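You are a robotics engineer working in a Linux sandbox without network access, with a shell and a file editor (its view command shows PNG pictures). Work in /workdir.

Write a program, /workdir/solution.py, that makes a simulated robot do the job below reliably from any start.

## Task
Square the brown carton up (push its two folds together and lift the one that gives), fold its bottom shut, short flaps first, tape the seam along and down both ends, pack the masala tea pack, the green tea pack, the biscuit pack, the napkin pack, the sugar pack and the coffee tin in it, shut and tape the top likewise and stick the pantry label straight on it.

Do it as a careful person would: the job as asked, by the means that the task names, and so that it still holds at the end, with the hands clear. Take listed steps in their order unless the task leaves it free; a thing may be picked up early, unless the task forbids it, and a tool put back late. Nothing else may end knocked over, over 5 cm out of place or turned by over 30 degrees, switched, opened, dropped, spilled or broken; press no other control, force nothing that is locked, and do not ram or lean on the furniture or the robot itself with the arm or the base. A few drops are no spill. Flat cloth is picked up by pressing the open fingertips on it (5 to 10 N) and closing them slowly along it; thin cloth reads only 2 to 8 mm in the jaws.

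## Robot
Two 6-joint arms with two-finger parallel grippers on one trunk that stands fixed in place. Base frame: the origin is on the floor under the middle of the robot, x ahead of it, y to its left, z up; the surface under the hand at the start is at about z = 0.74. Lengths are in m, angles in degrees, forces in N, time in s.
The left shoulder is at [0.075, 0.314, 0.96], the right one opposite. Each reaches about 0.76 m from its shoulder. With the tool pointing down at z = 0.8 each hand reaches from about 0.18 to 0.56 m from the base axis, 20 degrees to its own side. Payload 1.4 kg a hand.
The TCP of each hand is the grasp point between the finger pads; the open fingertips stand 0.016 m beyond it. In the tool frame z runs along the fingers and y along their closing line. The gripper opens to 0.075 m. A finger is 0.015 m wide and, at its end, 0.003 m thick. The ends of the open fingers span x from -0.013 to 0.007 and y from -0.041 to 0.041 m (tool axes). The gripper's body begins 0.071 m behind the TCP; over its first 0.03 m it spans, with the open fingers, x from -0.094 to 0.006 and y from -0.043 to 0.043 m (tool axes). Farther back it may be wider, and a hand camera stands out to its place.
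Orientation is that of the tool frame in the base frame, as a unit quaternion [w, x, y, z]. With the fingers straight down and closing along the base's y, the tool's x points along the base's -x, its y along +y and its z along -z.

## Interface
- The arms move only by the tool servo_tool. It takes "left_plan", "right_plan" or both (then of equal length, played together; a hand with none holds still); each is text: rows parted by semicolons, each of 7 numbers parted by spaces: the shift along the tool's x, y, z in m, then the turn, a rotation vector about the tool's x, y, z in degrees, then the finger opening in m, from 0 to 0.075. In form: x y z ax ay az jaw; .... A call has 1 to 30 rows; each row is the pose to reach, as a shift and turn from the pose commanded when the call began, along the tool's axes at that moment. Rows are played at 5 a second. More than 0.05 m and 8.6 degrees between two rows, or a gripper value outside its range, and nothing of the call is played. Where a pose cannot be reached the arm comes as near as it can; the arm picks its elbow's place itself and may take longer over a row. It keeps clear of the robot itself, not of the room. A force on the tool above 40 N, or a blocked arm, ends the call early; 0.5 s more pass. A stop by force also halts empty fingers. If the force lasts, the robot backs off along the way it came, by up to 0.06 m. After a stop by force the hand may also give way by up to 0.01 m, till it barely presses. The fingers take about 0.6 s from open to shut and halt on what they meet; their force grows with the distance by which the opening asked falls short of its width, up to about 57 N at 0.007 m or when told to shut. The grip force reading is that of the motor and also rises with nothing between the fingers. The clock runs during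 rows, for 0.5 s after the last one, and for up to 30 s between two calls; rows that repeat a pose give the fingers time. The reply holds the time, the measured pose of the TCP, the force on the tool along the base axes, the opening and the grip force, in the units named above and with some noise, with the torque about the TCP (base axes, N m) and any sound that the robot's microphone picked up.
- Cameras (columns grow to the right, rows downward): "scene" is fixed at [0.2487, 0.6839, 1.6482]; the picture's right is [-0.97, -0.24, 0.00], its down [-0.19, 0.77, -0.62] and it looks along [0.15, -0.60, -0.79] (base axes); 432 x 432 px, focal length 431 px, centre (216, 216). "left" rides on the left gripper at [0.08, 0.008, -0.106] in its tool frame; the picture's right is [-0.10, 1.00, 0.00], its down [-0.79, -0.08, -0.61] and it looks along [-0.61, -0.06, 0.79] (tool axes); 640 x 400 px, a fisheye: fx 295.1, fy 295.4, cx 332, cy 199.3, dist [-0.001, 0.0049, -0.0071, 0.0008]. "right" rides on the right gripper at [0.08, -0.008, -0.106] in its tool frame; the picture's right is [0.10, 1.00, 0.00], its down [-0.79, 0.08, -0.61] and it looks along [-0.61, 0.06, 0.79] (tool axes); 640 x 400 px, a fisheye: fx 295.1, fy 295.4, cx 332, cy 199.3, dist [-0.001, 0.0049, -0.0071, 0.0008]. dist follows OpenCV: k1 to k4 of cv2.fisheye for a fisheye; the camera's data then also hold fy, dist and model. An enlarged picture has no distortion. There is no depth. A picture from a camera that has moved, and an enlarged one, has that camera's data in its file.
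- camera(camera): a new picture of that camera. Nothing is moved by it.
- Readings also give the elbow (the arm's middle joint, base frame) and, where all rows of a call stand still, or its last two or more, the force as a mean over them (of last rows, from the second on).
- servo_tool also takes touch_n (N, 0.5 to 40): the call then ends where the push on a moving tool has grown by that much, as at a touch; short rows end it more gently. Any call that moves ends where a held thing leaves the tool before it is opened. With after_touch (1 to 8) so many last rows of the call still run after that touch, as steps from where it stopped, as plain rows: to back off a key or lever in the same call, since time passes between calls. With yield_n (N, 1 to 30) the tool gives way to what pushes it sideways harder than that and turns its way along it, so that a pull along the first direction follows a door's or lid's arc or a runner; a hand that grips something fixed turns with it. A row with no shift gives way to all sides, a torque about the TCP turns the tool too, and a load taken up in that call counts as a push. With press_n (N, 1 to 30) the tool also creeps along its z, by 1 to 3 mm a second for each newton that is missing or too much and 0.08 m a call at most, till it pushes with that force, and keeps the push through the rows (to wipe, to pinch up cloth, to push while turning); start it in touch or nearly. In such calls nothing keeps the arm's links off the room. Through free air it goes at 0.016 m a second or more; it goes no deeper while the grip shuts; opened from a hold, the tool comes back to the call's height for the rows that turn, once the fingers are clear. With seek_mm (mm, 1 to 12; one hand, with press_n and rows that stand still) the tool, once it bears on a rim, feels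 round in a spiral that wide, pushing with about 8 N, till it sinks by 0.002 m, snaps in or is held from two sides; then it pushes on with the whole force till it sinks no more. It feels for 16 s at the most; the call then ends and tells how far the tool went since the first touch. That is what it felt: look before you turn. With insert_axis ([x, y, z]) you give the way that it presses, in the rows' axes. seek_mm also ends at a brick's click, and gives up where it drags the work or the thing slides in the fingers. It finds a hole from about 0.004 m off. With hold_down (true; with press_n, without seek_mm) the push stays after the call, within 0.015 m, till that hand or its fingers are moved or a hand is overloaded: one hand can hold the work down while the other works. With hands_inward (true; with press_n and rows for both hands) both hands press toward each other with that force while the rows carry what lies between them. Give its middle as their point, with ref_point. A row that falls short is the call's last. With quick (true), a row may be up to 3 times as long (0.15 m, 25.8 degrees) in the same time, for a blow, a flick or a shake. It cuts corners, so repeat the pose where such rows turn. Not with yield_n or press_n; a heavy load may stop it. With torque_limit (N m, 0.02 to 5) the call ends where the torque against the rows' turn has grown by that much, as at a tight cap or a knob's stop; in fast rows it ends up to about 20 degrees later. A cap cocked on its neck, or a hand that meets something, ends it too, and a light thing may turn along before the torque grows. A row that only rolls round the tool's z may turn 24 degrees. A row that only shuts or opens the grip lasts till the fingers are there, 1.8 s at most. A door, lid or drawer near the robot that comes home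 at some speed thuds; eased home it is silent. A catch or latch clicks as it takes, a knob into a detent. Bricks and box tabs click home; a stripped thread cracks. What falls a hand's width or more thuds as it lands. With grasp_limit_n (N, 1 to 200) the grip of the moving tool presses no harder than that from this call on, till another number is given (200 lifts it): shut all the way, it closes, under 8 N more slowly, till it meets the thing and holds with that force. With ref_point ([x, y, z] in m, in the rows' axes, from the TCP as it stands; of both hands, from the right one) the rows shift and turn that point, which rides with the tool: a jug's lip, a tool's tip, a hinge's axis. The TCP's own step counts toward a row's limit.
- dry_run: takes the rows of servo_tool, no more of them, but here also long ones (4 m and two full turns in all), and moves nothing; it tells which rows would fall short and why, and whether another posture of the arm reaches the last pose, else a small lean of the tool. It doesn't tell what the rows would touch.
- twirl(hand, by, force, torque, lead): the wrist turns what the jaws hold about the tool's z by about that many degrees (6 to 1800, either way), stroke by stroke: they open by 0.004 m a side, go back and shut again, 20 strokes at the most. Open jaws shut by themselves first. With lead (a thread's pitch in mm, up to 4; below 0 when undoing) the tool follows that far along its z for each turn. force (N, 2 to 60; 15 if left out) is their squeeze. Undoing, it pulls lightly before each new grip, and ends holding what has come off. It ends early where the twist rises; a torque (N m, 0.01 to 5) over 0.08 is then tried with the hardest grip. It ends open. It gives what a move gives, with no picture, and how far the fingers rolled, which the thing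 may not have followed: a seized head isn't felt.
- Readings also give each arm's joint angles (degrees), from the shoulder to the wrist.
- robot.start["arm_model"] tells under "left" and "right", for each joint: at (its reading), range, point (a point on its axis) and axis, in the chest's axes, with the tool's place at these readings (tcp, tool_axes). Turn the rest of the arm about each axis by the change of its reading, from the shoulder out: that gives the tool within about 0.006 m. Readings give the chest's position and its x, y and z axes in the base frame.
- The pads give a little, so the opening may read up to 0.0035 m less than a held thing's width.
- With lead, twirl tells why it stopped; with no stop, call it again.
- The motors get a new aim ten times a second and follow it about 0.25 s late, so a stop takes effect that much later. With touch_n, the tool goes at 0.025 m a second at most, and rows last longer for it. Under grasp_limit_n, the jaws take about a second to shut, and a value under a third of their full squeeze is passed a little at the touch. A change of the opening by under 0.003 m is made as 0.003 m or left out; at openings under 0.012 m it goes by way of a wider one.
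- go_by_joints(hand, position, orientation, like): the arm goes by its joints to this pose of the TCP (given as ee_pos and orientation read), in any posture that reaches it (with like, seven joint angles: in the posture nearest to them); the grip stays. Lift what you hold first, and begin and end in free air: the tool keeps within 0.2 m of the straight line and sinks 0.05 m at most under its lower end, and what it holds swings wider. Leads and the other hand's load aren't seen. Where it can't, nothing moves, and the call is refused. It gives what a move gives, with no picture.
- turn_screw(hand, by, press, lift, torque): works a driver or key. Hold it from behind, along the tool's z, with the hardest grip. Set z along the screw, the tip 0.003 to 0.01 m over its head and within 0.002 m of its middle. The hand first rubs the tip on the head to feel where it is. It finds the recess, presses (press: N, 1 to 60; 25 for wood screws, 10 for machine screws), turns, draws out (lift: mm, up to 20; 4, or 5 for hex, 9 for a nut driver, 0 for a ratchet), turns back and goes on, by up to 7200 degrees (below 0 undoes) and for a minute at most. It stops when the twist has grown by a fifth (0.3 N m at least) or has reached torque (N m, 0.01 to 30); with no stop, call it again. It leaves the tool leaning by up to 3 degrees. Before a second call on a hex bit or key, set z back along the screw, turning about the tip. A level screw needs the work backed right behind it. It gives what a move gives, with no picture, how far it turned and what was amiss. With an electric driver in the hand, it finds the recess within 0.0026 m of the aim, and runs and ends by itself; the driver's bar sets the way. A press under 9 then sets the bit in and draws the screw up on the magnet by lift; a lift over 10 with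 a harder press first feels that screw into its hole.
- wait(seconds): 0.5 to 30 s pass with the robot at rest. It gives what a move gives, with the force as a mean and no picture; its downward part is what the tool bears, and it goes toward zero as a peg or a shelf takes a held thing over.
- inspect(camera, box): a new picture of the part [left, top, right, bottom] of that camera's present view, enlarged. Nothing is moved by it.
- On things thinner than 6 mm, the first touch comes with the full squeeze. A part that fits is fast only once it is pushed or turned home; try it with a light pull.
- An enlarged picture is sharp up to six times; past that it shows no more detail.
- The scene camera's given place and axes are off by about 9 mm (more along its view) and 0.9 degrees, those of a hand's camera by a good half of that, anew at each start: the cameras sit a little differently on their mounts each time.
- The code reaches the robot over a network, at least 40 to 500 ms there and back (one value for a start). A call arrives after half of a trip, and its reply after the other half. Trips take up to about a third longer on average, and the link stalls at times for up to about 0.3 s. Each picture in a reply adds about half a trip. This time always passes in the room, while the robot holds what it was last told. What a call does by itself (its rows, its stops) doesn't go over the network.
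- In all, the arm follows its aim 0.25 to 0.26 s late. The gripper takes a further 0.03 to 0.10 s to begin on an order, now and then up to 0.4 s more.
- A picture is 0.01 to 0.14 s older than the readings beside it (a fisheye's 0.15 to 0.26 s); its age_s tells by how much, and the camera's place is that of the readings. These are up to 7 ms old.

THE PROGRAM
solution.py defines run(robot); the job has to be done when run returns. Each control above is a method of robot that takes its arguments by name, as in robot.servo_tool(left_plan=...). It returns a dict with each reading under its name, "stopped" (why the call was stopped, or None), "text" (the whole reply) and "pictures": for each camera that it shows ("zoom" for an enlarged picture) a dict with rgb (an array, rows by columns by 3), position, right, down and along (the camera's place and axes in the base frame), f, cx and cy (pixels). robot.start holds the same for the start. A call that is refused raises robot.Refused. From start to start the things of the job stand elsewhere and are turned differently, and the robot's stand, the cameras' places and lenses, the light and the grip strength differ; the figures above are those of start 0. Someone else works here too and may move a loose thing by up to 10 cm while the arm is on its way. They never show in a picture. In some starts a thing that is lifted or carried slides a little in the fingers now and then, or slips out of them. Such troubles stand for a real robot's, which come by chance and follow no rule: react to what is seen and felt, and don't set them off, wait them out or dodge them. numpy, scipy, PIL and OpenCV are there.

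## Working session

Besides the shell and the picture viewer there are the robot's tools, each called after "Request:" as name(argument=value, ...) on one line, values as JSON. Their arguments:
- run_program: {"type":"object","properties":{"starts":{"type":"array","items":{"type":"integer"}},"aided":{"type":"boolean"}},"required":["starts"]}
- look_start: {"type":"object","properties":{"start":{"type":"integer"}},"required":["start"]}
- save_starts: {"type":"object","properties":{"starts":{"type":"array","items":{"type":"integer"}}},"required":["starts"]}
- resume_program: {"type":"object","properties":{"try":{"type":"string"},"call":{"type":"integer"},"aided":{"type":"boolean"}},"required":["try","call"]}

Start 0 reads:
clock: 0.0
left_ee_pos: [0.2927, 0.557, 0.9586]
left_orientation: [-0.001, -0.001, 1.0, 0.006]
left_wrist_force: [0.0, 0.3, 0.2]
left_moment: [0.02, -0.01, 0.02]
left_gripper_width: 0.075
left_grasp_force: 0.0
left_joint angles: [-42.7, 23.1, 0.0, 81.6, 74.9, 90.6, -42.5]
left_elbow: [0.151, 0.3841, 1.203]
right_ee_pos: [0.2643, -0.067, 1.0011]
right_orientation: [-0.001, -0.002, 1.0, -0.002]
right_wrist_force: [0.4, -0.6, 0.0]
right_moment: [0.01, 0.0, 0.01]
right_gripper_width: 0.075
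right_grasp_force: 0.0
right_joint angles: [43.2, 15.5, 0.0, 82.1, 82.6, 90.1, 43.0]
right_elbow: [0.126, -0.2381, 1.214]
chest position: [-0.0001, -0.0, 0.9601]
chest axes: [[1.0, -0.0004, 0.0], [0.0004, 1.0, 0.0], [0.0, 0.0, 1.0]]
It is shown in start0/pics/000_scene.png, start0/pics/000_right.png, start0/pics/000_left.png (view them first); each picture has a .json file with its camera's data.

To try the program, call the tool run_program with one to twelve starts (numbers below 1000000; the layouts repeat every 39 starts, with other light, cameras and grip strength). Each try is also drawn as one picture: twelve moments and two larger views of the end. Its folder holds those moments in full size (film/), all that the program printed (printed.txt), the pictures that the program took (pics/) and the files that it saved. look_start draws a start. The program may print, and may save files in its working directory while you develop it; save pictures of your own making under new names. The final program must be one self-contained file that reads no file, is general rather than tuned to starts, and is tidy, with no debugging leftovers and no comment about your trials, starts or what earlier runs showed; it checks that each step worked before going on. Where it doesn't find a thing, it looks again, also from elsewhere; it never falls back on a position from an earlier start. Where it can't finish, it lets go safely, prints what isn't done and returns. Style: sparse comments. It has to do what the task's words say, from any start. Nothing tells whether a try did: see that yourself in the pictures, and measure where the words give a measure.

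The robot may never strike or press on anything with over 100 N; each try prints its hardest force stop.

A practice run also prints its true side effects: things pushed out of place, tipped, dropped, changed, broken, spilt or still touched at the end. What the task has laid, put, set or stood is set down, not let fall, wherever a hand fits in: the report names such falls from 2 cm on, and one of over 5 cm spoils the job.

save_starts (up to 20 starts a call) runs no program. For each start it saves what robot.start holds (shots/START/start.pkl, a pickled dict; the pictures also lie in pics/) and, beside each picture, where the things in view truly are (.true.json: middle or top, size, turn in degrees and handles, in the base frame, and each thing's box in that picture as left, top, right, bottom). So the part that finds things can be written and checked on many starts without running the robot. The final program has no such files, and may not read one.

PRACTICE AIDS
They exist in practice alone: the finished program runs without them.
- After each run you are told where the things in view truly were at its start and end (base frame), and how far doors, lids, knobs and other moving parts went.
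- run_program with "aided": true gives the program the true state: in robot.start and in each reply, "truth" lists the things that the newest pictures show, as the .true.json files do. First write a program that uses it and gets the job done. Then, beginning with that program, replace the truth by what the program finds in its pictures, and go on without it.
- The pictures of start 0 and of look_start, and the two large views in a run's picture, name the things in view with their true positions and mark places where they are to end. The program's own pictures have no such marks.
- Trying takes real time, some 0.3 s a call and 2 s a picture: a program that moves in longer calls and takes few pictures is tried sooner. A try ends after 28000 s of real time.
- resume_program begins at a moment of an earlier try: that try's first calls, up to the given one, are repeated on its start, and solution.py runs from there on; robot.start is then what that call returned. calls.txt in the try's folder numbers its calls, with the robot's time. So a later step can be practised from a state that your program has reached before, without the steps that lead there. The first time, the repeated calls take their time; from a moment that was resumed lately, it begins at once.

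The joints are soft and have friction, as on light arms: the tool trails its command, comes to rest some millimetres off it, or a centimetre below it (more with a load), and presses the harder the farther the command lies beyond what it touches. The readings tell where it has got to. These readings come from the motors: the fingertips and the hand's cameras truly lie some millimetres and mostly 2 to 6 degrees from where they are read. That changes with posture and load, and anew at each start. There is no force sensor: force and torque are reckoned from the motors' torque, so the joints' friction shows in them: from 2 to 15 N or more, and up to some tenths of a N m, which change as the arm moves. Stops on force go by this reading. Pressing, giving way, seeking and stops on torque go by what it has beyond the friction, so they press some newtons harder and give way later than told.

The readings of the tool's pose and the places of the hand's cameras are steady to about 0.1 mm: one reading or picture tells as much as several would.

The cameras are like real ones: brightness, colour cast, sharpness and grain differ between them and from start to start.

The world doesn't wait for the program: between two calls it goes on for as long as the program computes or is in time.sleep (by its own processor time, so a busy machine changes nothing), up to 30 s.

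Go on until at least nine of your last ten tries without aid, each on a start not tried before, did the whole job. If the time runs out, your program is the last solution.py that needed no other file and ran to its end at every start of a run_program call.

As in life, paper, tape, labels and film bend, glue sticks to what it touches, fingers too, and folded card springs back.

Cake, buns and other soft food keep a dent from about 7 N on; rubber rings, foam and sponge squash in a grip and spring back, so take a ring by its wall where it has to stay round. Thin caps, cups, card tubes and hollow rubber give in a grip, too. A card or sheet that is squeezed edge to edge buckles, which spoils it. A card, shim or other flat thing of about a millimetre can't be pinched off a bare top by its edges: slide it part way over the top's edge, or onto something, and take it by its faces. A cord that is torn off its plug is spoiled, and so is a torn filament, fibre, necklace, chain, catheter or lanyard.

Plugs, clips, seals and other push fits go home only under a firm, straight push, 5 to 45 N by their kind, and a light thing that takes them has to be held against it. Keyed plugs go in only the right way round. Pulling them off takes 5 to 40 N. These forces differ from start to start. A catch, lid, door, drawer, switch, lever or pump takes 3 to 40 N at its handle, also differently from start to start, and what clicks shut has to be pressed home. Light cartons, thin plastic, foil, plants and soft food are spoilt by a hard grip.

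```bash
cd /workdir; ls -laR . | head -50; cat start0/pics/*.json; nproc; free -g; python3 -V; pip list 2>/dev/null
```

```text
.:
total 16
drwxr-xr-x  4 agent agent 4096 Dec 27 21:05 .
drwxr-xr-x 22 root  root  4096 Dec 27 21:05 ..
drwxr-xr-x  2 agent agent 4096 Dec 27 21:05 pics
drwxr-xr-x  3 agent agent 4096 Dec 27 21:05 start0

./pics:
total 8
drwxr-xr-x 2 agent agent 4096 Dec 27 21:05 .
drwxr-xr-x 4 agent agent 4096 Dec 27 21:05 ..

./start0:
total 12
drwxr-xr-x 3 agent agent 4096 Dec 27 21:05 .
drwxr-xr-x 4 agent agent 4096 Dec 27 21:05 ..
drwxr-xr-x 2 agent agent 4096 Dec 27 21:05 pics

./start0/pics:
total 1088
drwxr-xr-x 2 agent agent   4096 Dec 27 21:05 .
drwxr-xr-x 3 agent agent   4096 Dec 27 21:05 ..
-rw-r--r-- 1 agent agent    274 Jan  1  1970 000_left.json
-rw-r--r-- 1 agent agent 395493 Jan  1  1970 000_left.png
-rw-r--r-- 1 agent agent    276 Jan  1  1970 000_right.json
-rw-r--r-- 1 agent agent 383661 Jan  1  1970 000_right.png
-rw-r--r-- 1 agent agent    199 Jan  1  1970 000_scene.json
-rw-r--r-- 1 agent agent 308749 Jan  1  1970 000_scene.png
{"position": [0.2126, 0.5646, 1.0649], "right": [0.0948, 0.9954, 0.0109], "down": [0.7874, -0.0817, 0.611], "along": [0.6091, -0.0493, -0.7916], "f": 295.1, "cx": 332.0, "cy": 199.3, "fy": 295.4, "dist": [-0.001, 0.0049, -0.0071, 0.0008], "model": "fisheye", "age_s": 0.212}{"position": [0.1844, -0.0744, 1.1072], "right": [-0.1016, 0.9949, -0.0046], "down": [0.7868, 0.0832, 0.6115], "along": [0.6087, 0.0586, -0.7913], "f": 295.1, "cx": 332.0, "cy": 199.3, "fy": 295.4, "dist": [-0.001, 0.0049, -0.0071, 0.0008], "model": "fisheye", "age_s": 0.222}{"position": [0.2487, 0.6839, 1.6482], "right": [-0.9714, -0.2376, 0.0], "down": [-0.1873, 0.7656, -0.6154], "along": [0.1462, -0.5978, -0.7882], "f": 431.2, "cx": 216.0, "cy":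 216.0, "age_s": 0.061}2
               total        used        free      shared  buff/cache   available
Mem:               3           0           3           0           0           3
Swap:              0           0           0
Python 3.13.15
```

View /workdir/start0/pics/000_scene.png

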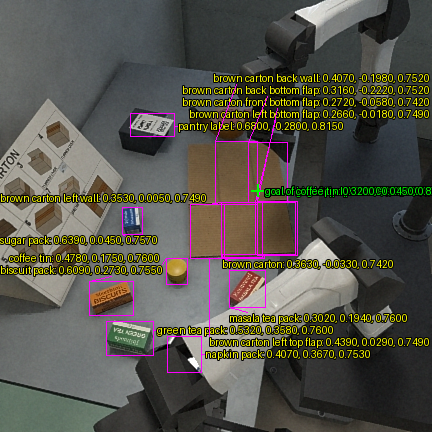

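View /workdir/start0/pics/000_right.png

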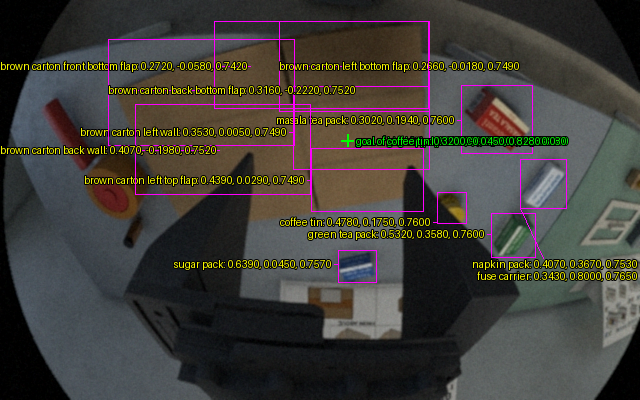

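View /workdir/start0/pics/000_left.png

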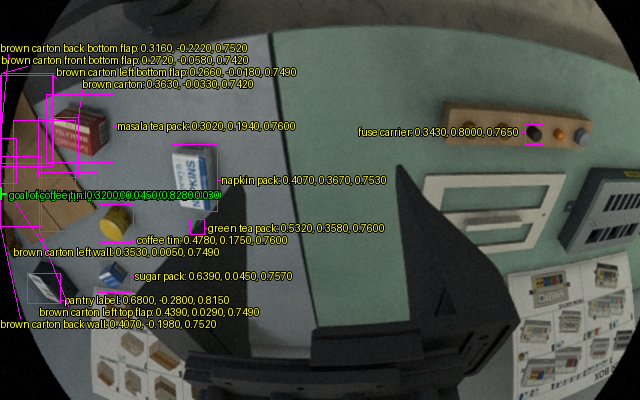

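Request:
save_starts(starts=[0,1,2,3,4,5,6,7,8,9,10,11,12,13,14,15,16,17,18,19])

```text
shots/0: start.pkl, pics/000_scene.true.json, pics/000_right.true.json, pics/000_left.true.json
shots/1: start.pkl, pics/000_scene.true.json, pics/000_right.true.json, pics/000_left.true.json
shots/2: start.pkl, pics/000_scene.true.json, pics/000_right.true.json, pics/000_left.true.json
shots/3: start.pkl, pics/000_scene.true.json, pics/000_right.true.json, pics/000_left.true.json
shots/4: start.pkl, pics/000_scene.true.json, pics/000_right.true.json, pics/000_left.true.json
shots/5: start.pkl, pics/000_scene.true.json, pics/000_right.true.json, pics/000_left.true.json
shots/6: start.pkl, pics/000_scene.true.json, pics/000_right.true.json, pics/000_left.true.json
shots/7: start.pkl, pics/000_scene.true.json, pics/000_right.true.json, pics/000_left.true.json
shots/8: start.pkl, pics/000_scene.true.json, pics/000_right.true.json, pics/000_left.true.json
shots/9: start.pkl, pics/000_scene.true.json, pics/000_right.true.json, pics/000_left.true.json
shots/10: start.pkl, pics/000_scene.true.json, pics/000_right.true.json, pics/000_left.true.json
shots/11: start.pkl, pics/000_scene.true.json, pics/000_right.true.json, pics/000_left.true.json
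shots/12: start.pkl, pics/000_scene.true.json, pics/000_right.true.json, pics/000_left.true.json
shots/13: start.pkl, pics/000_scene.true.json, pics/000_right.true.json, pics/000_left.true.json
shots/14: start.pkl, pics/000_scene.true.json, pics/000_right.true.json, pics/000_left.true.json
shots/15: start.pkl, pics/000_scene.true.json, pics/000_right.true.json, pics/000_left.true.json
shots/16: start.pkl, pics/000_scene.true.json, pics/000_right.true.json, pics/000_left.true.json
shots/17: start.pkl, pics/000_scene.true.json, pics/000_right.true.json, pics/000_left.true.json
shots/18: start.pkl, pics/000_scene.true.json, pics/000_right.true.json, pics/000_left.true.json
shots/19: start.pkl, pics/000_scene.true.json, pics/000_right.true.json, pics/000_left.true.json
```

```bash
cd /workdir; ls shots/0 shots/0/pics; python3 -c "
import json,pickle
seen=set()
for c in ['scene','right','left']:
    d=json.load(open(f'shots/0/pics/000_{c}.true.json'))
    print(c,type(d))
    for t in (d if isinstance(d,list) else d.items()):
        print('  ',json.dumps(t))
    if c=='right': break
s=pickle.load(open('shots/0/start.pkl','rb'))
for k,v in s.items():
    if k!='pictures': print(k,':',v)
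"
```

```text
shots/0:
pics
start.pkl

shots/0/pics:
000_left.json
000_left.png
000_left.true.json
000_right.json
000_right.png
000_right.true.json
000_scene.json
000_scene.png
000_scene.true.json
scene <class 'dict'>
   ["time_s", 0.0]
   ["things", [{"name": "brown carton", "centre": [0.363, -0.033, 0.742], "size": [0.25, 0.101, 0.004], "yaw": -75.0, "tilt": 0, "foot_top_z": [0.74, 0.743], "box": [222, 254, 264, 258]}, {"name": "masala tea pack", "centre": [0.302, 0.194, 0.76], "size": [0.085, 0.046, 0.04], "yaw": -112.0, "tilt": 0, "foot_top_z": [0.74, 0.78], "box": [229, 270, 265, 307]}, {"name": "brown carton inside", "top": [0.32, -0.045, 0.828], "size": [0.238, 0.158], "yaw": -75.0}, {"name": "green tea pack", "centre": [0.532, 0.358, 0.76], "size": [0.085, 0.046, 0.04], "yaw": -1.0, "tilt": 0, "foot_top_z": [0.74, 0.78], "box": [106, 321, 153, 355]}, {"name": "biscuit pack", "centre": [0.609, 0.273, 0.755], "size": [0.09, 0.04, 0.03], "yaw": -144.0, "tilt": 0, "foot_top_z": [0.74, 0.77], "box": [89, 281, 133, 315]}, {"name": "napkin pack", "centre": [0.407, 0.367, 0.753], "size": [0.088, 0.05, 0.026], "yaw": 167.0, "tilt": 0, "foot_top_z": [0.74, 0.766], "box": [167, 336, 201, 372]}, {"name": "sugar pack", "centre": [0.639, 0.045, 0.757], "size": [0.062, 0.042, 0.034], "yaw": -67.0, "tilt": 0, "foot_top_z": [0.74, 0.774], "box": [122, 207, 142, 234]}, {"name": "coffee tin", "centre": [0.478, 0.175, 0.76], "size": [0.05, 0.05, 0.041], "yaw": 41.0, "tilt": 0, "foot_top_z": [0.74, 0.781], "box": [166, 258, 187, 284]}, {"name": "pantry label", "centre": [0.68, -0.28, 0.815], "size": [0.076, 0.114, 0.0], "yaw": -96.0, "tilt": 0, "foot_top_z": [0.814, 0.816], "box": [130, 113, 174, 136]}, {"name": "brown carton left bottom flap", "centre": [0.266, -0.018, 0.749], "handles":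 [[0.239, -0.053, 0.75]], "moves": "turns", "axis": [0.26, -0.97, 0.03], "pivot": [0.307, -0.007, 0.749], "now": 0.0, "shut_open": [90.0, 0.0], "box": [255, 202, 295, 254]}, {"name": "brown carton front bottom flap", "centre": [0.272, -0.058, 0.742], "handles": [[0.228, -0.028, 0.742]], "moves": "turns", "axis": [-0.26, 0.97, 0.0], "pivot": [0.314, -0.047, 0.742], "now": 0.0, "shut_open": [90.0, 0.0], "box": [257, 201, 297, 255]}, {"name": "brown carton left wall", "centre": [0.353, 0.005, 0.749], "moves": "turns", "axis": [-0.97, -0.26, 0.0], "pivot": [0.375, -0.077, 0.75], "now": 2.0, "shut_open": [90.0, 0.0], "box": [221, 202, 262, 257]}, {"name": "brown carton back bottom flap", "centre": [0.316, -0.222, 0.752], "handles": [[0.293, -0.27, 0.752]], "moves": "turns", "axis": [0.26, -0.97, 0.0], "pivot": [0.358, -0.211, 0.752], "now": 0.0, "shut_open": [90.0, 0.0], "box": [248, 142, 287, 202]}, {"name": "fuse carrier", "centre": [0.343, 0.8, 0.765], "size": [0.016, 0.016, 0.038], "yaw": 180.0, "tilt": 0, "foot_top_z": [0.746, 0.784]}, {"name": "brown carton left top flap", "centre": [0.439, 0.029, 0.749], "handles": [[0.473, 0.038, 0.749]], "moves": "turns", "axis": [-0.26, 0.97, -0.03], "pivot": [0.398, 0.017, 0.749], "now": 0.0, "shut_open": [90.0, 0.0], "box": [190, 204, 224, 258]}, {"name": "brown carton back wall", "centre": [0.407, -0.198, 0.752], "moves": "turns", "axis": [-0.97, -0.26, 0.0], "pivot": [0.439, -0.318, 0.75], "now": 178.0, "shut_open": [90.0, 0.0], "box": [215, 141, 257, 204]}]]
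right <class 'dict'>
   ["time_s", 0.0]
   ["things", [{"name": "brown carton", "centre": [0.363, -0.033, 0.742], "size": [0.25, 0.101, 0.004], "yaw": -75.0, "tilt": 0, "foot_top_z": [0.74, 0.743]}, {"name": "masala tea pack", "centre": [0.302, 0.194, 0.76], "size": [0.085, 0.046, 0.04], "yaw": -112.0, "tilt": 0, "foot_top_z": [0.74, 0.78], "box": [461, 85, 532, 153]}, {"name": "brown carton inside", "top": [0.32, -0.045, 0.828], "size": [0.238, 0.158], "yaw": -75.0}, {"name": "green tea pack", "centre": [0.532, 0.358, 0.76], "size": [0.085, 0.046, 0.04], "yaw": -1.0, "tilt": 0, "foot_top_z": [0.74, 0.78], "box": [491, 213, 535, 257]}, {"name": "biscuit pack", "centre": [0.609, 0.273, 0.755], "size": [0.09, 0.04, 0.03], "yaw": -144.0, "tilt": 0, "foot_top_z": [0.74, 0.77]}, {"name": "napkin pack", "centre": [0.407, 0.367, 0.753], "size": [0.088, 0.05, 0.026], "yaw": 167.0, "tilt": 0, "foot_top_z": [0.74, 0.766], "box": [520, 159, 566, 208]}, {"name": "sugar pack", "centre": [0.639, 0.045, 0.757], "size": [0.062, 0.042, 0.034], "yaw": -67.0, "tilt": 0, "foot_top_z": [0.74, 0.774], "box": [338, 250, 376, 282]}, {"name": "coffee tin", "centre": [0.478, 0.175, 0.76], "size": [0.05, 0.05, 0.041], "yaw": 41.0, "tilt": 0, "foot_top_z": [0.74, 0.781], "box": [437, 192, 466, 223]}, {"name": "pantry label", "centre": [0.68, -0.28, 0.815], "size": [0.076, 0.114, 0.0], "yaw": -96.0, "tilt": 0, "foot_top_z": [0.814, 0.816]}, {"name": "brown carton left bottom flap", "centre": [0.266, -0.018, 0.749], "handles": [[0.239, -0.053, 0.75]], "moves": "turns", "axis": [0.26, -0.97, 0.03], "pivot": [0.307, -0.007, 0.749], "now": 0.0, "shut_open": [90.0, 0.0], "box": [279, 21, 429, 111]}, {"name": "brown carton front bottom flap", "centre": [0.272, -0.058, 0.742], "handles": [[0.228, -0.028, 0.742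]], "moves": "turns", "axis": [-0.26, 0.97, 0.0], "pivot": [0.314, -0.047, 0.742], "now": 0.0, "shut_open": [90.0, 0.0], "box": [214, 21, 428, 108]}, {"name": "brown carton left wall", "centre": [0.353, 0.005, 0.749], "moves": "turns", "axis": [-0.97, -0.26, 0.0], "pivot": [0.375, -0.077, 0.75], "now": 2.0, "shut_open": [90.0, 0.0], "box": [293, 86, 429, 169]}, {"name": "brown carton back bottom flap", "centre": [0.316, -0.222, 0.752], "handles": [[0.293, -0.27, 0.752]], "moves": "turns", "axis": [0.26, -0.97, 0.0], "pivot": [0.358, -0.211, 0.752], "now": 0.0, "shut_open": [90.0, 0.0], "box": [108, 39, 294, 145]}, {"name": "fuse carrier", "centre": [0.343, 0.8, 0.765], "size": [0.016, 0.016, 0.038], "yaw": 180.0, "tilt": 0, "foot_top_z": [0.746, 0.784], "box": [648, 183, 655, 192]}, {"name": "brown carton left top flap", "centre": [0.439, 0.029, 0.749], "handles": [[0.473, 0.038, 0.749]], "moves": "turns", "axis": [-0.26, 0.97, -0.03], "pivot": [0.398, 0.017, 0.749], "now": 0.0, "shut_open": [90.0, 0.0], "box": [311, 148, 423, 211]}, {"name": "brown carton back wall", "centre": [0.407, -0.198, 0.752], "moves": "turns", "axis": [-0.97, -0.26, 0.0], "pivot": [0.439, -0.318, 0.75], "now": 178.0, "shut_open": [90.0, 0.0], "box": [135, 104, 310, 194]}]]
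stopped : None
text : clock: 0.0
left_ee_pos: [0.2927, 0.557, 0.9586]
left_orientation: [-0.001, -0.001, 1.0, 0.006]
left_wrist_force: [0.0, 0.3, 0.2]
left_moment: [0.02, -0.01, 0.02]
left_gripper_width: 0.075
left_grasp_force: 0.0
left_joint angles: [-42.7, 23.1, 0.0, 81.6, 74.9, 90.6, -42.5]
left_elbow: [0.151, 0.3841, 1.203]
right_ee_pos: [0.2643, -0.067, 1.0011]
right_orientation: [-0.001, -0.002, 1.0, -0.002]
right_wrist_force: [0.4, -0.6, 0.0]
right_moment: [0.01, 0.0, 0.01]
right_gripper_width: 0.075
right_grasp_force: 0.0
right_joint angles: [43.2, 15.5, 0.0, 82.1, 82.6, 90.1, 43.0]
right_elbow: [0.126, -0.2381, 1.214]
chest position: [-0.0001, -0.0, 0.9601]
chest axes: [[1.0, -0.0004, 0.0], [0.0004, 1.0, 0.0], [0.0, 0.0, 1.0]]
clock : 0.0
left_ee_pos : [0.2927, 0.557, 0.9586]
left_orientation : [-0.001, -0.001, 1.0, 0.006]
left_wrist_force : [0.0, 0.3, 0.2]
left_moment : [0.02, -0.01, 0.02]
left_gripper_width : 0.075
left_grasp_force : 0.0
left_joint angles : [-42.7, 23.1, 0.0, 81.6, 74.9, 90.6, -42.5]
left_elbow : [0.151, 0.3841, 1.203]
right_ee_pos : [0.2643, -0.067, 1.0011]
right_orientation : [-0.001, -0.002, 1.0, -0.002]
right_wrist_force : [0.4, -0.6, 0.0]
right_moment : [0.01, 0.0, 0.01]
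right_gripper_width : 0.075
right_grasp_force : 0.0
right_joint angles : [43.2, 15.5, 0.0, 82.1, 82.6, 90.1, 43.0]
right_elbow : [0.126, -0.2381, 1.214]
chest position : [-0.0001, -0.0, 0.9601]
chest axes : [[1.0, -0.0004, 0.0], [0.0004, 1.0, 0.0], [0.0, 0.0, 1.0]]
arm_model : {'left': {'at': [-42.7, 23.09, 0.0, 81.57, 74.91, 90.57, -42.54], 'range': [[-148.0, 173.0], [-88.0, 118.0], [0.0, 0.0], [2.0, 175.0], [-88.0, 88.0], [2.0, 178.0], [-118.0, 118.0]], 'point': [[0.06, 0.3, -0.0409], [0.0747, 0.3135, 0.0], [0.0747, 0.3135, 0.0], [0.1508, 0.3838, 0.2428], [0.3362, 0.5548, 0.2389], [0.3656, 0.582, 0.1652], [0.3365, 0.5556, 0.1296]], 'axis': [[0.0, 0.0, -1.0], [-0.6781, 0.735, 0.0], [0.0, 0.0, 0.0], [-0.6781, 0.735, 0.0], [-0.6781, 0.735, 0.0], [0.7349, 0.6781, 0.0074], [0.0014, -0.0124, 0.9999]], 'slides': [False, False, False, False, False, False, False], 'tcp': [0.2923, 0.5571, -0.0014], 'tool_axes': [[-1.0, -0.0028, 0.0013], [-0.0028, 0.9999, 0.0124], [-0.0014, 0.0124, -0.9999]]}, 'right': {'at': [43.25, 15.52, 0.0, 82.07, 82.59, 90.07, 43.0], 'range': [[-148.0, 173.0], [-88.0, 118.0], [0.0, 0.0], [2.0, 175.0], [-88.0, 88.0], [2.0, 178.0], [-118.0, 118.0]], 'point': [[0.06, -0.3, -0.0409], [0.0746, -0.2863, 0.0], [0.0746, -0.2863, 0.0], [0.126, -0.2379, 0.2544], [0.3087, -0.0661, 0.2815], [0.3373, -0.0392, 0.2074], [0.3085, -0.0663, 0.1722]], 'axis': [[0.0, 0.0, 1.0], [-0.6851, 0.7284, 0.0], [0.0, 0.0, 0.0], [-0.6851, 0.7284, 0.0], [-0.6851, 0.7284, 0.0], [-0.7284, -0.6851, 0.003], [-0.0013, -0.003, -1.0]], 'slides': [False, False, False, False, False, False, False], 'tcp': [0.2643, -0.0669, 0.0412], 'tool_axes': [[-1.0, -0.0043, 0.0014], [-0.0043, 1.0, -0.003], [-0.0013, -0.003, -1.0]]}}
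```

```bash
cd /workdir; cat > /tmp/m.py <<'E'
import pickle,numpy as np
from PIL import Image
ims=[]
for s in range(12):
    d=pickle.load(open(f'shots/{s}/start.pkl','rb'))
    ims.append(d['pictures']['scene']['rgb'])
a=np.vstack([np.hstack(ims[i*4:i*4+4]) for i in range(3)])
Image.fromarray(a).save('/tmp/m.png')
print({k:(v if k!='rgb' else v.shape) for k,v in d['pictures']['left'].items()})
E
python3 /tmp/m.py
```

```text
{'position': array([0.2743, 0.1847, 1.0643]), 'right': array([ 0.1014,  0.9949, -0.0032]), 'down': array([ 0.7872, -0.0783,  0.6117]), 'along': array([ 0.6083, -0.0646, -0.7911]), 'f': 295.1, 'cx': 332.0, 'cy': 199.3, 'fy': 295.4, 'dist': array([-0.001 ,  0.0049, -0.0071,  0.0008]), 'model': 'fisheye', 'age_s': 0.233, 'rgb': (400, 640, 3)}
```

View /tmp/m.png

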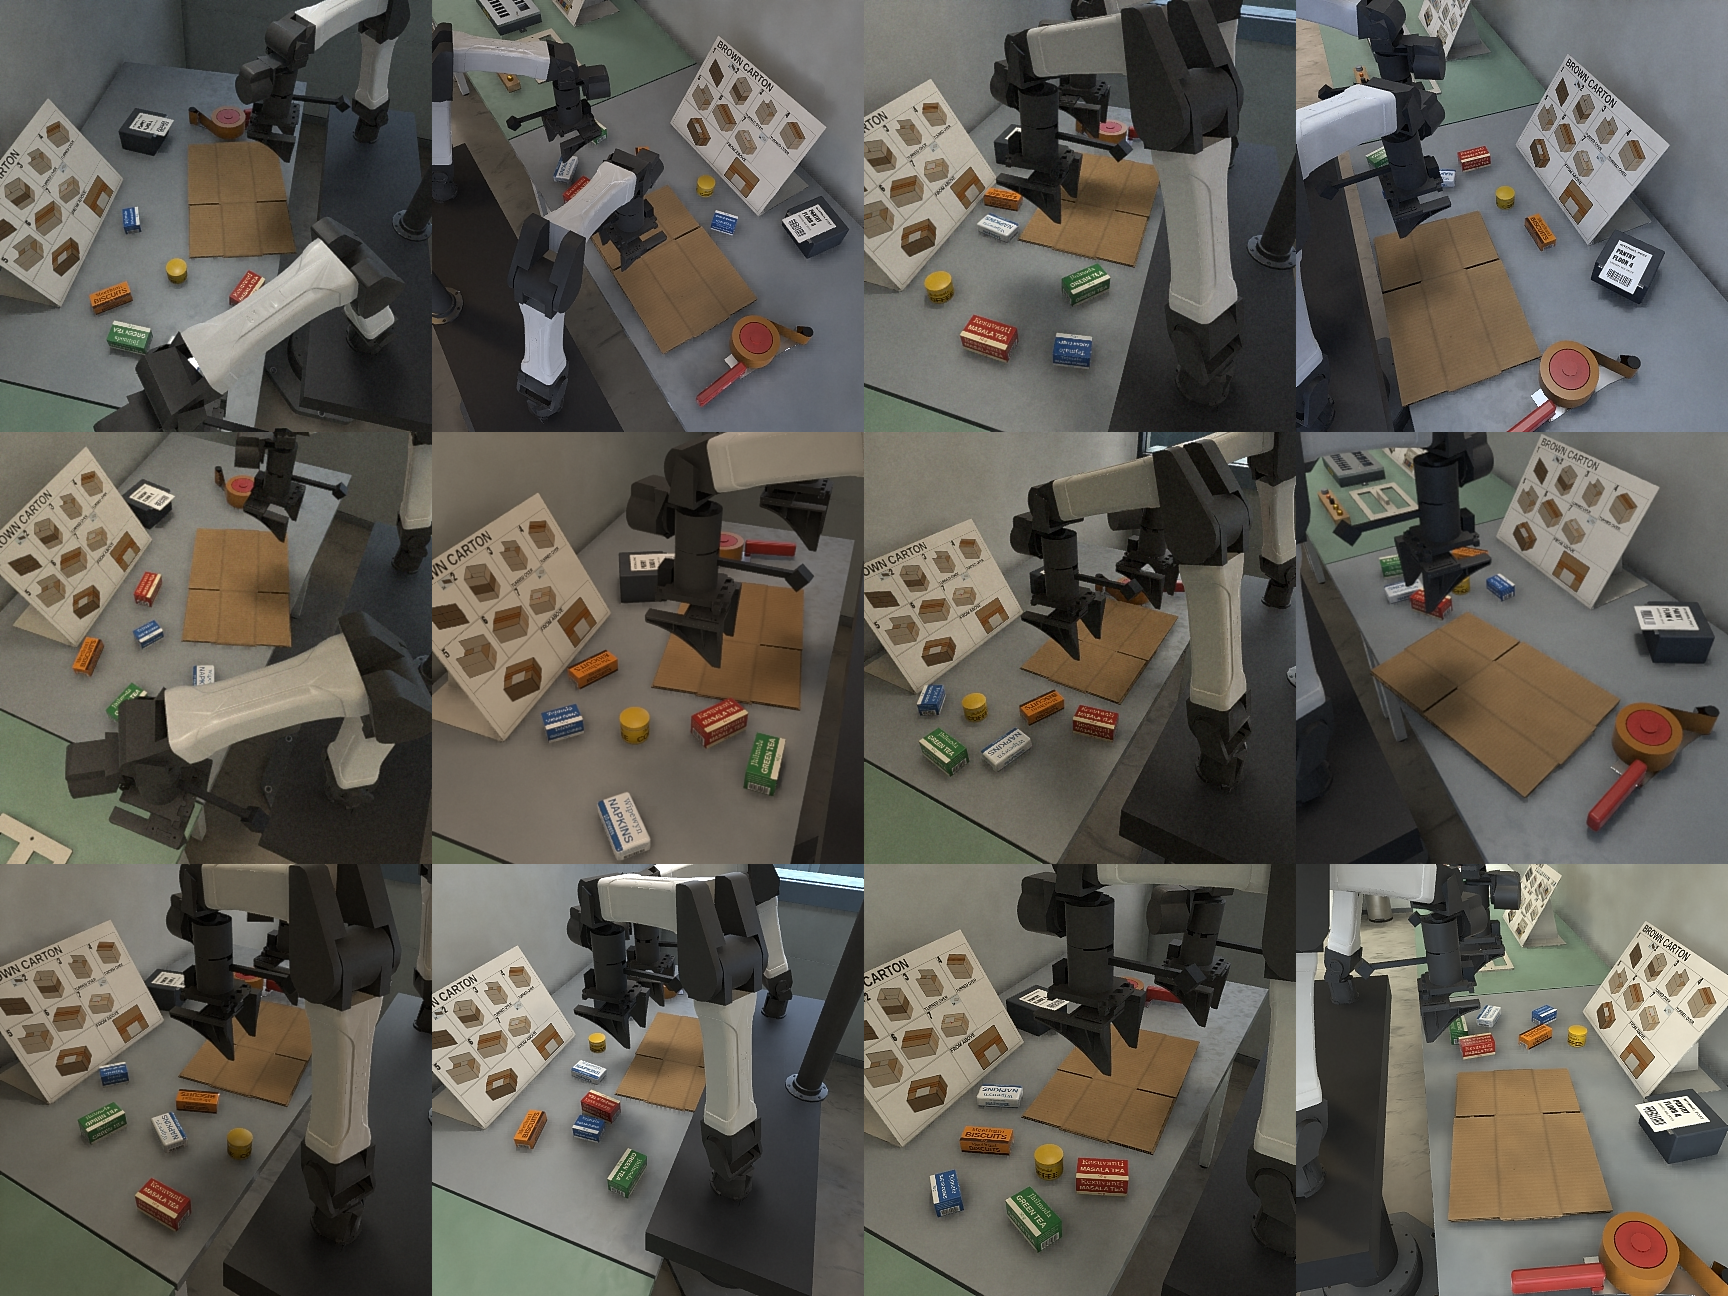

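Request:
save_starts(starts=[20,21,22,23,24,25,26,27,28,29,30,31,32,33,34,35,36,37,38])

```text
shots/20: start.pkl, pics/000_scene.true.json, pics/000_right.true.json, pics/000_left.true.json
shots/21: start.pkl, pics/000_scene.true.json, pics/000_right.true.json, pics/000_left.true.json
shots/22: start.pkl, pics/000_scene.true.json, pics/000_right.true.json, pics/000_left.true.json
shots/23: start.pkl, pics/000_scene.true.json, pics/000_right.true.json, pics/000_left.true.json
shots/24: start.pkl, pics/000_scene.true.json, pics/000_right.true.json, pics/000_left.true.json
shots/25: start.pkl, pics/000_scene.true.json, pics/000_right.true.json, pics/000_left.true.json
shots/26: start.pkl, pics/000_scene.true.json, pics/000_right.true.json, pics/000_left.true.json
shots/27: start.pkl, pics/000_scene.true.json, pics/000_right.true.json, pics/000_left.true.json
shots/28: start.pkl, pics/000_scene.true.json, pics/000_right.true.json, pics/000_left.true.json
shots/29: start.pkl, pics/000_scene.true.json, pics/000_right.true.json, pics/000_left.true.json
shots/30: start.pkl, pics/000_scene.true.json, pics/000_right.true.json, pics/000_left.true.json
shots/31: start.pkl, pics/000_scene.true.json, pics/000_right.true.json, pics/000_left.true.json
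shots/32: start.pkl, pics/000_scene.true.json, pics/000_right.true.json, pics/000_left.true.json
shots/33: start.pkl, pics/000_scene.true.json, pics/000_right.true.json, pics/000_left.true.json
shots/34: start.pkl, pics/000_scene.true.json, pics/000_right.true.json, pics/000_left.true.json
shots/35: start.pkl, pics/000_scene.true.json, pics/000_right.true.json, pics/000_left.true.json
shots/36: start.pkl, pics/000_scene.true.json, pics/000_right.true.json, pics/000_left.true.json
shots/37: start.pkl, pics/000_scene.true.json, pics/000_right.true.json, pics/000_left.true.json
shots/38: start.pkl, pics/000_scene.true.json, pics/000_right.true.json, pics/000_left.true.json
```

```bash
cd /workdir; cat > /tmp/t.py <<'E'
import pickle,numpy as np,json
names=set()
for s in range(39):
    T={}
    for c in ['scene','right','left']:
        for t in json.load(open(f'shots/{s}/pics/000_{c}.true.json'))['things']:
            T[t['name']]=t; names.add(t['name'])
    d=pickle.load(open(f'shots/{s}/start.pkl','rb'))
    def f(n):
        t=T.get(n)
        if not t: return '-'
        return f"{t['centre'][0]:.2f},{t['centre'][1]:.2f},{t.get('yaw',0):.0f}"
    print(s,'C',f('brown carton'),T['brown carton']['size'],T['brown carton']['foot_top_z'][0],'L',f('pantry label'),'G',[f(n) for n in T if 'tape' in n],'cam',np.round(d['pictures']['scene']['position'],2).tolist(),round(d['pictures']['scene']['f']))
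print(names)
E
python3 /tmp/t.py
```

```text
0 C 0.36,-0.03,-75 [0.25, 0.101, 0.004] 0.74 L 0.68,-0.28,-96 G [] cam [0.25, 0.68, 1.65] 431
1 C 0.47,-0.02,-91 [0.25, 0.101, 0.004] 0.74 L 0.82,-0.23,-96 G [] cam [0.09, -0.61, 1.89] 507
2 C 0.33,-0.12,-90 [0.25, 0.101, 0.004] 0.74 L 0.58,-0.34,-90 G [] cam [0.14, 0.63, 1.37] 405
3 C 0.33,-0.02,-93 [0.25, 0.101, 0.004] 0.74 L 0.69,-0.23,-55 G [] cam [0.26, -0.58, 1.53] 402
4 C 0.42,-0.10,-70 [0.25, 0.101, 0.004] 0.74 L 0.80,-0.33,-98 G [] cam [0.16, 0.58, 1.6] 422
5 C 0.37,-0.04,-82 [0.25, 0.101, 0.004] 0.74 L 0.62,-0.25,-64 G [] cam [0.2, 0.79, 1.37] 523
6 C 0.43,0.00,-90 [0.25, 0.101, 0.004] 0.74 L 0.68,-0.27,-101 G [] cam [0.05, 0.75, 1.37] 415
7 C 0.38,-0.10,-73 [0.25, 0.101, 0.004] 0.74 L 0.78,-0.25,-121 G [] cam [0.12, -0.72, 1.4] 456
8 C 0.42,-0.11,-82 [0.25, 0.101, 0.004] 0.74 L 0.76,-0.27,-76 G [] cam [-0.0, 0.69, 1.4] 445
9 C 0.27,-0.06,-86 [0.25, 0.101, 0.004] 0.74 L 0.53,-0.31,-85 G [] cam [0.07, 0.68, 1.4] 363
10 C 0.43,0.03,-84 [0.25, 0.101, 0.004] 0.74 L 0.71,-0.19,-98 G [] cam [0.1, 0.74, 1.35] 471
11 C 0.43,-0.06,-98 [0.25, 0.101, 0.004] 0.74 L 0.70,-0.23,-87 G [] cam [0.28, -0.74, 1.33] 418
12 C 0.44,-0.03,-90 [0.25, 0.101, 0.004] 0.74 L 0.65,-0.27,-83 G [] cam [0.13, -0.61, 1.39] 447
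13 C 0.46,-0.08,-84 [0.25, 0.101, 0.004] 0.74 L 0.77,-0.29,-87 G [] cam [0.13, 0.49, 1.67] 408
14 C 0.43,-0.15,-90 [0.25, 0.101, 0.004] 0.74 L 0.65,-0.34,-76 G [] cam [0.07, -0.72, 1.42] 497
15 C 0.36,0.03,-81 [0.25, 0.101, 0.004] 0.74 L 0.63,-0.20,-90 G [] cam [-0.01, 0.68, 1.38] 391
16 C 0.44,-0.10,-68 [0.25, 0.101, 0.004] 0.74 L 0.71,-0.30,-93 G [] cam [0.07, -0.65, 1.42] 487Traceback (most recent call last):
  File "/tmp/t.py", line 13, in <module>
    print(s,'C',f('brown carton'),T['brown carton']['size'],T['brown carton']['foot_top_z'][0],'L',f('pantry label'),'G',[f(n) for n in T if 'tape' in n],'cam',np.round(d['pictures']['scene']['position'],2).tolist(),round(d['pictures']['scene']['f']))
                                  ~^^^^^^^^^^^^^^^^
KeyError: 'brown carton'
```

```bash
cd /workdir; sed -i "s/T\['brown carton'\]\['size'\],T\['brown carton'\]\['foot_top_z'\]\[0\],//; s/range(39)/range(17,39)/" /tmp/t.py; python3 /tmp/t.py; cat > /tmp/t2.py <<'E'
import pickle,numpy as np,json
import collections
P=collections.defaultdict(list)
for s in range(39):
    T={}
    for c in ['scene','right','left']:
        for t in json.load(open(f'shots/{s}/pics/000_{c}.true.json'))['things']:
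            T[t['name']]=t
    for n,t in T.items():
        if 'centre' in t: P[n].append(t['centre']+t.get('size',[0,0,0]))
    d=pickle.load(open(f'shots/{s}/start.pkl','rb'))
    P['lee'].append(d['left_ee_pos']);P['ree'].append(d['right_ee_pos']);P['chest'].append(d['chest position'])
    P['sh'].append(d['arm_model']['left']['point'][0])
for n,v in P.items():
    v=np.array(v); print(n,len(v),v.min(0),v.max(0))
E
python3 /tmp/t2.py
```

```text
17 C - L 0.73,-0.34,-90 G [] cam [0.28, -0.81, 1.41] 443
18 C 0.34,-0.06,-81 L 0.57,-0.22,-118 G [] cam [-0.15, 1.01, 1.6] 575
19 C 0.37,-0.12,-88 L 0.71,-0.29,-112 G [] cam [0.06, -0.96, 1.68] 530
20 C 0.52,-0.09,-94 L 0.77,-0.24,-93 G [] cam [0.23, 0.7, 1.35] 455
21 C 0.46,-0.21,-92 L 0.70,-0.41,-73 G [] cam [0.04, -0.97, 1.75] 528
22 C - L 0.66,-0.22,-95 G [] cam [-0.03, 1.45, 1.76] 594
23 C 0.48,-0.02,-90 L 0.73,-0.24,-90 G [] cam [0.28, -0.61, 1.48] 418
24 C 0.34,-0.02,-72 L 0.66,-0.25,-84 G [] cam [0.26, 0.73, 1.4] 517
25 C 0.43,-0.05,-92 L 0.77,-0.30,-93 G [] cam [0.12, -0.55, 1.59] 440
26 C 0.42,-0.09,-91 L 0.73,-0.29,-113 G ['0.51,-0.56,0'] cam [0.2, -0.57, 1.63] 376
27 C 0.48,-0.15,-94 L 0.74,-0.31,-92 G [] cam [0.1, -0.75, 1.38] 357
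28 C 0.46,-0.08,-99 L 0.68,-0.26,-124 G [] cam [0.29, 0.74, 1.49] 374
29 C 0.35,-0.10,-83 L 0.63,-0.34,-90 G [] cam [0.29, 0.66, 1.35] 521
30 C 0.44,-0.06,-91 L 0.72,-0.30,-94 G [] cam [0.16, -0.52, 1.53] 406
31 C 0.39,-0.09,-77 L 0.81,-0.29,-97 G [] cam [0.31, 0.67, 1.6] 415
32 C 0.43,-0.13,-69 L 0.69,-0.43,-113 G [] cam [0.27, 0.58, 1.63] 499
33 C 0.36,-0.00,-96 L 0.63,-0.24,-90 G [] cam [0.01, 0.97, 1.59] 584
34 C 0.49,-0.15,-77 L 0.75,-0.34,-116 G [] cam [-0.23, -1.28, 1.81] 594
35 C 0.35,-0.12,-80 L 0.72,-0.32,-119 G [] cam [0.11, 0.66, 1.36] 370
36 C 0.48,-0.02,-90 L 0.73,-0.24,-90 G [] cam [0.33, 0.61, 1.65] 410
37 C 0.34,-0.04,-77 L 0.76,-0.38,-80 G [] cam [0.16, -0.65, 1.57] 353
38 C 0.41,-0.08,-95 L 0.67,-0.32,-69 G [] cam [0.2, -0.7, 1.39] 443
{'red tape gun', 'brown carton back wall', 'biscuit pack', 'coffee tin', 'brown carton left wall', 'brown carton back bottom flap', 'brown carton inside', 'masala tea pack', 'fuse carrier', 'brown carton back top flap', 'brown carton left bottom flap', 'brown carton', 'brown carton right wall', 'brown carton front bottom flap', 'pantry label', 'napkin pack', 'brown carton left top flap', 'cover plate', 'brown carton front top flap', 'brown carton right bottom flap', 'sugar pack', 'parts board', 'green tea pack'}
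brown carton 37 [ 0.267 -0.212  0.742  0.25   0.101  0.004] [0.521 0.033 0.742 0.25  0.101 0.004]
masala tea pack 39 [ 0.209 -0.043  0.76   0.085  0.046  0.04 ] [0.703 0.351 0.76  0.085 0.046 0.04 ]
green tea pack 39 [0.205 0.031 0.76  0.085 0.046 0.04 ] [0.648 0.419 0.76  0.085 0.046 0.04 ]
biscuit pack 39 [ 0.291 -0.157  0.755  0.09   0.04   0.03 ] [0.684 0.366 0.755 0.09  0.04  0.03 ]
napkin pack 39 [ 0.248 -0.012  0.753  0.088  0.05   0.026] [0.691 0.394 0.753 0.088 0.05  0.026]
sugar pack 39 [ 0.257 -0.283  0.757  0.062  0.042  0.034] [0.696 0.392 0.757 0.062 0.042 0.034]
coffee tin 39 [ 0.288 -0.095  0.76   0.05   0.05   0.041] [0.717 0.407 0.76  0.05  0.05  0.041]
pantry label 39 [ 0.534 -0.435  0.815  0.076  0.114  0.   ] [ 0.819 -0.186  0.815  0.076  0.114  0.   ]
brown carton left bottom flap 36 [ 0.174 -0.169  0.749  0.     0.     0.   ] [0.435 0.139 0.749 0.    0.    0.   ]
brown carton front bottom flap 38 [ 0.174 -0.209  0.742  0.     0.     0.   ] [0.428 0.106 0.742 0.    0.    0.   ]
brown carton left wall 38 [ 0.264 -0.172  0.749  0.     0.     0.   ] [0.524 0.097 0.749 0.    0.    0.   ]
brown carton back bottom flap 38 [ 0.227 -0.379  0.752  0.     0.     0.   ] [ 0.439 -0.045  0.752  0.     0.     0.   ]
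fuse carrier 3 [0.293 0.65  0.765 0.016 0.016 0.038] [0.343 0.8   0.765 0.016 0.016 0.038]
brown carton left top flap 28 [ 0.354 -0.119  0.749  0.     0.     0.   ] [0.614 0.086 0.749 0.    0.    0.   ]
brown carton back wall 38 [ 0.28  -0.382  0.752  0.     0.     0.   ] [ 0.531 -0.088  0.752  0.     0.     0.   ]
lee 39 [0.2421 0.0784 0.9566] [0.352  0.557  1.0199]
ree 39 [ 0.2535 -0.4605  0.9584] [0.3407 0.0045 1.0184]
chest 39 [-2.000e-04 -2.000e-04  9.598e-01] [2.000e-04 1.000e-04 9.602e-01]
sh 39 [ 0.06    0.3    -0.0409] [ 0.06    0.3    -0.0409]
brown carton back top flap 8 [ 0.374 -0.29   0.752  0.     0.     0.   ] [ 0.567 -0.132  0.752  0.     0.     0.   ]
brown carton front top flap 27 [ 0.361 -0.154  0.742  0.     0.     0.   ] [0.615 0.047 0.742 0.    0.    0.   ]
brown carton right bottom flap 12 [ 0.301 -0.419  0.745  0.     0.     0.   ] [ 0.452 -0.23   0.745  0.     0.     0.   ]
brown carton right wall 5 [ 0.391 -0.422  0.745  0.     0.     0.   ] [ 0.483 -0.23   0.745  0.     0.     0.   ]
parts board 2 [0.293 0.65  0.757 0.23  0.044 0.034] [0.343 0.7   0.757 0.23  0.044 0.034]
red tape gun 1 [ 0.51  -0.56   0.769  0.307  0.125  0.058] [ 0.51  -0.56   0.769  0.307  0.125  0.058]
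cover plate 1 [0.453 0.695 0.753 0.244 0.164 0.026] [0.453 0.695 0.753 0.244 0.164 0.026]
```

```bash
cd /workdir; grep -h -o '{"name": "red tape gun[^}]*}' shots/26/pics/*.true.json; grep -h -o '{"name": "brown carton right[^}]*}' shots/26/pics/*.true.json | head -3; cat > solution.py <<'E'
import numpy as np
def run(robot):
    print([m for m in dir(robot) if not m.startswith('_')])
    r=robot.inspect(camera='scene',box=[215,50,385,220])
    print(r['text'])
    print({k:(v if k!='rgb' else v.shape) for k,v in r['pictures']['zoom'].items()})
    robot.inspect(camera='scene',box=[200,300,360,432])
    robot.inspect(camera='scene',box=[285,220,380,315])
    robot.inspect(camera='scene',box=[70,200,260,410])
    robot.inspect(camera='scene',box=[230,55,315,140])
    robot.inspect(camera='scene',box=[285,90,375,180])
    robot.inspect(camera='scene',box=[220,120,315,245])
    r=robot.servo_tool(left_plan='0 0 -0.02 0 0 0 0.075')
    print(r['text'], r.keys(), r['pictures'].keys())
    r=robot.dry_run(left_plan='-0.6 0 0 0 0 0 0.075')
    print(r['text'], r.keys())
E
```

```text
{"name": "red tape gun", "centre": [0.51, -0.56, 0.769], "size": [0.307, 0.125, 0.058], "yaw": 0.0, "tilt": 0, "foot_top_z": [0.74, 0.798], "handles": [[0.417, -0.578, 0.769]], "box": [-1, 207, 38, 273]}
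{"name": "red tape gun", "centre": [0.51, -0.56, 0.769], "size": [0.307, 0.125, 0.058], "yaw": 0.0, "tilt": 0, "foot_top_z": [0.74, 0.798], "handles": [[0.417, -0.578, 0.769]], "box": [233, 123, 306, 284]}
{"name": "red tape gun", "centre": [0.51, -0.56, 0.769], "size": [0.307, 0.125, 0.058], "yaw": 0.0, "tilt": 0, "foot_top_z": [0.74, 0.798], "handles": [[0.417, -0.578, 0.769]], "box": [349, 398, 432, 432]}
{"name": "brown carton right bottom flap", "centre": [0.33, -0.295, 0.745], "handles": [[0.296, -0.267, 0.744]], "moves": "turns", "axis": [0.02, 1.0, -0.03], "pivot": [0.373, -0.296, 0.745], "now": -0.0, "shut_open": [90.0, 0.0]}
{"name": "brown carton right bottom flap", "centre": [0.33, -0.295, 0.745], "handles": [[0.296, -0.267, 0.744]], "moves": "turns", "axis": [0.02, 1.0, -0.03], "pivot": [0.373, -0.296, 0.745], "now": -0.0, "shut_open": [90.0, 0.0], "box": [397, 84, 419, 144]}
{"name": "brown carton right bottom flap", "centre": [0.33, -0.295, 0.745], "handles": [[0.296, -0.267, 0.744]], "moves": "turns", "axis": [0.02, 1.0, -0.03], "pivot": [0.373, -0.296, 0.745], "now": -0.0, "shut_open": [90.0, 0.0]}
```

Request:
run_program(starts=[3], aided=true)

```text
start 3: the program ran to its end; ended at 5 s after 9 calls; force stops 0; side effects: none; picture: runs/003_start3/film.png
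truly, at the start (base frame, m): brown carton middle [0.328, -0.017, 0.742], turned -93.0 degrees; masala tea pack middle [0.52, 0.28, 0.76], turned -1.0 degrees; brown carton inside top [0.284, -0.015, 0.828], turned -93.0 degrees; green tea pack middle [0.282, 0.382, 0.76], turned -158.0 degrees; biscuit pack middle [0.581, -0.032, 0.755], turned -87.0 degrees; napkin pack middle [0.407, 0.249, 0.753], turned 154.0 degrees; sugar pack middle [0.286, 0.231, 0.757], turned 143.0 degrees; coffee tin middle [0.544, 0.103, 0.76], turned 125.0 degrees; pantry label middle [0.687, -0.228, 0.815], turned -55.0 degrees; brown carton front bottom flap middle [0.235, -0.013, 0.742], turned to 0.0 degrees (shut 90.0, open 0.0); brown carton left bottom flap middle [0.24, 0.027, 0.749], turned to 0.0 degrees (shut 90.0, open 0.0); brown carton left wall middle [0.33, 0.023, 0.749], turned to 2.0 degrees (shut 90.0, open 0.0); brown carton back bottom flap middle [0.227, -0.183, 0.752], turned to 0.0 degrees (shut 90.0, open 0.0); brown carton back wall middle [0.321, -0.187, 0.752], turned to 178.0 degrees (shut 90.0, open 0.0); brown carton left top flap middle [0.42, 0.019, 0.749], turned to 0.0 degrees (shut 90.0, open 0.0); brown carton front top flap middle [0.422, -0.021, 0.742], turned to 0.0 degrees (shut 90.0, open 0.0)
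truly, at the end (base frame, m): brown carton middle [0.328, -0.017, 0.742], turned -93.0 degrees; masala tea pack middle [0.52, 0.28, 0.76], turned -1.0 degrees; brown carton inside top [0.284, -0.015, 0.828], turned -93.0 degrees; green tea pack middle [0.282, 0.382, 0.76], turned -158.0 degrees; biscuit pack middle [0.581, -0.032, 0.755], turned -87.0 degrees; napkin pack middle [0.407, 0.249, 0.753], turned 154.0 degrees; sugar pack middle [0.286, 0.231, 0.757], turned 143.0 degrees; coffee tin middle [0.544, 0.103, 0.76], turned 125.0 degrees; pantry label middle [0.687, -0.228, 0.815], turned -55.0 degrees; brown carton front bottom flap middle [0.235, -0.013, 0.742], turned to 0.0 degrees (shut 90.0, open 0.0); brown carton left bottom flap middle [0.24, 0.027, 0.749], turned to 0.0 degrees (shut 90.0, open 0.0); brown carton left wall middle [0.33, 0.023, 0.749], turned to 2.0 degrees (shut 90.0, open 0.0); brown carton back bottom flap middle [0.227, -0.183, 0.752], turned to 0.0 degrees (shut 90.0, open 0.0); brown carton back wall middle [0.321, -0.187, 0.752], turned to 178.0 degrees (shut 90.0, open 0.0); brown carton left top flap middle [0.42, 0.019, 0.749], turned to 0.0 degrees (shut 90.0, open 0.0); brown carton front top flap middle [0.422, -0.021, 0.742], turned to 0.0 degrees (shut 90.0, open 0.0)
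truly, parts that move: brown carton front bottom flap turns from 90 (shut) to 0 (open) degrees: 0 at the start, 0 to 0 on the way, 0 at the end; brown carton left bottom flap turns from 90 (shut) to 0 (open) degrees: 0 at the start, 0 to 0 on the way, 0 at the end; brown carton left wall turns from 90 (shut) to 0 (open) degrees: 2 at the start, 2 to 2 on the way, 2 at the end; brown carton back bottom flap turns from 90 (shut) to 0 (open) degrees: 0 at the start, 0 to 0 on the way, 0 at the end; brown carton back wall turns from 90 (shut) to 0 (open) degrees: 178 at the start, 178 to 178 on the way, 178 at the end; brown carton left top flap turns from 90 (shut) to 0 (open) degrees: 0 at the start, 0 to 0 on the way, 0 at the end; brown carton front top flap turns from 90 (shut) to 0 (open) degrees: 0 at the start, 0 to 0 on the way, 0 at the end
['Refused', 'start']
2.54 times; it has an f, cx and cy of its own
{'position': array([ 0.2593, -0.5826,  1.5266]), 'right': array([ 0.9286, -0.3711,  0.    ]), 'down': array([-0.2845, -0.7118, -0.6422]), 'along': array([ 0.2383,  0.5963, -0.7665]), 'f': 1021.4, 'cx': 2.5, 'cy': 421.8, 'age_s': 0.079, 'rgb': (432, 432, 3)}
clock: 4.3
left_ee_pos: [0.2962, 0.1553, 1.0071]
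left_orientation: [0.004, 0.002, 1.0, 0.0]
left_wrist_force: [-3.0, 1.4, -2.1]
left_moment: [-0.04, -0.05, 0.02]
left_gripper_width: 0.0749
left_grasp_force: 0.1
left_joint angles: [27.4, 9.3, 0.0, 88.3, 82.0, 90.2, 27.2]
left_elbow: [0.116, 0.271, 1.221]
right_ee_pos: [0.2691, -0.046, 0.9585]
right_orientation: [0.001, -0.002, 1.0, -0.002]
right_wrist_force: [0.0, 0.0, 0.4]
right_moment: [-0.03, 0.03, 0.0]
right_gripper_width: 0.0749
right_grasp_force: 0.0
right_joint angles: [45.2, 19.2, 0.0, 87.0, 73.9, 90.2, 45.0]
right_elbow: [0.1349, -0.2239, 1.2091]
left joints allow a turn about the tool's z of: [150.0, -90.0]
chest position: [0.0002, 0.0, 0.96]
chest axes: [[1.0, 0.0, 0.0], [0.0, 1.0, 0.0], [0.0, 0.0, 1.0]] dict_keys(['stopped', 'text', 'clock', 'left_ee_pos', 'left_orientation', 'left_wrist_force', 'left_moment', 'left_gripper_width', 'left_grasp_force', 'left_joint angles', 'left_elbow', 'right_ee_pos', 'right_orientation', 'right_wrist_force', 'right_moment', 'right_gripper_width', 'right_grasp_force', 'right_joint angles', 'right_elbow', "left joints allow a turn about the tool's z of", 'chest position', 'chest axes', 'truth', 'pictures']) dict_keys([])
left hand would fall short: row 1 (row 1: joint 4 at its end (1 is at the shoulder); short by 0.521 m and 0.0 degrees; no clear posture reaches the last pose from here) dict_keys(['stopped', 'text', 'left hand would fall short', 'truth', 'pictures'])
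```

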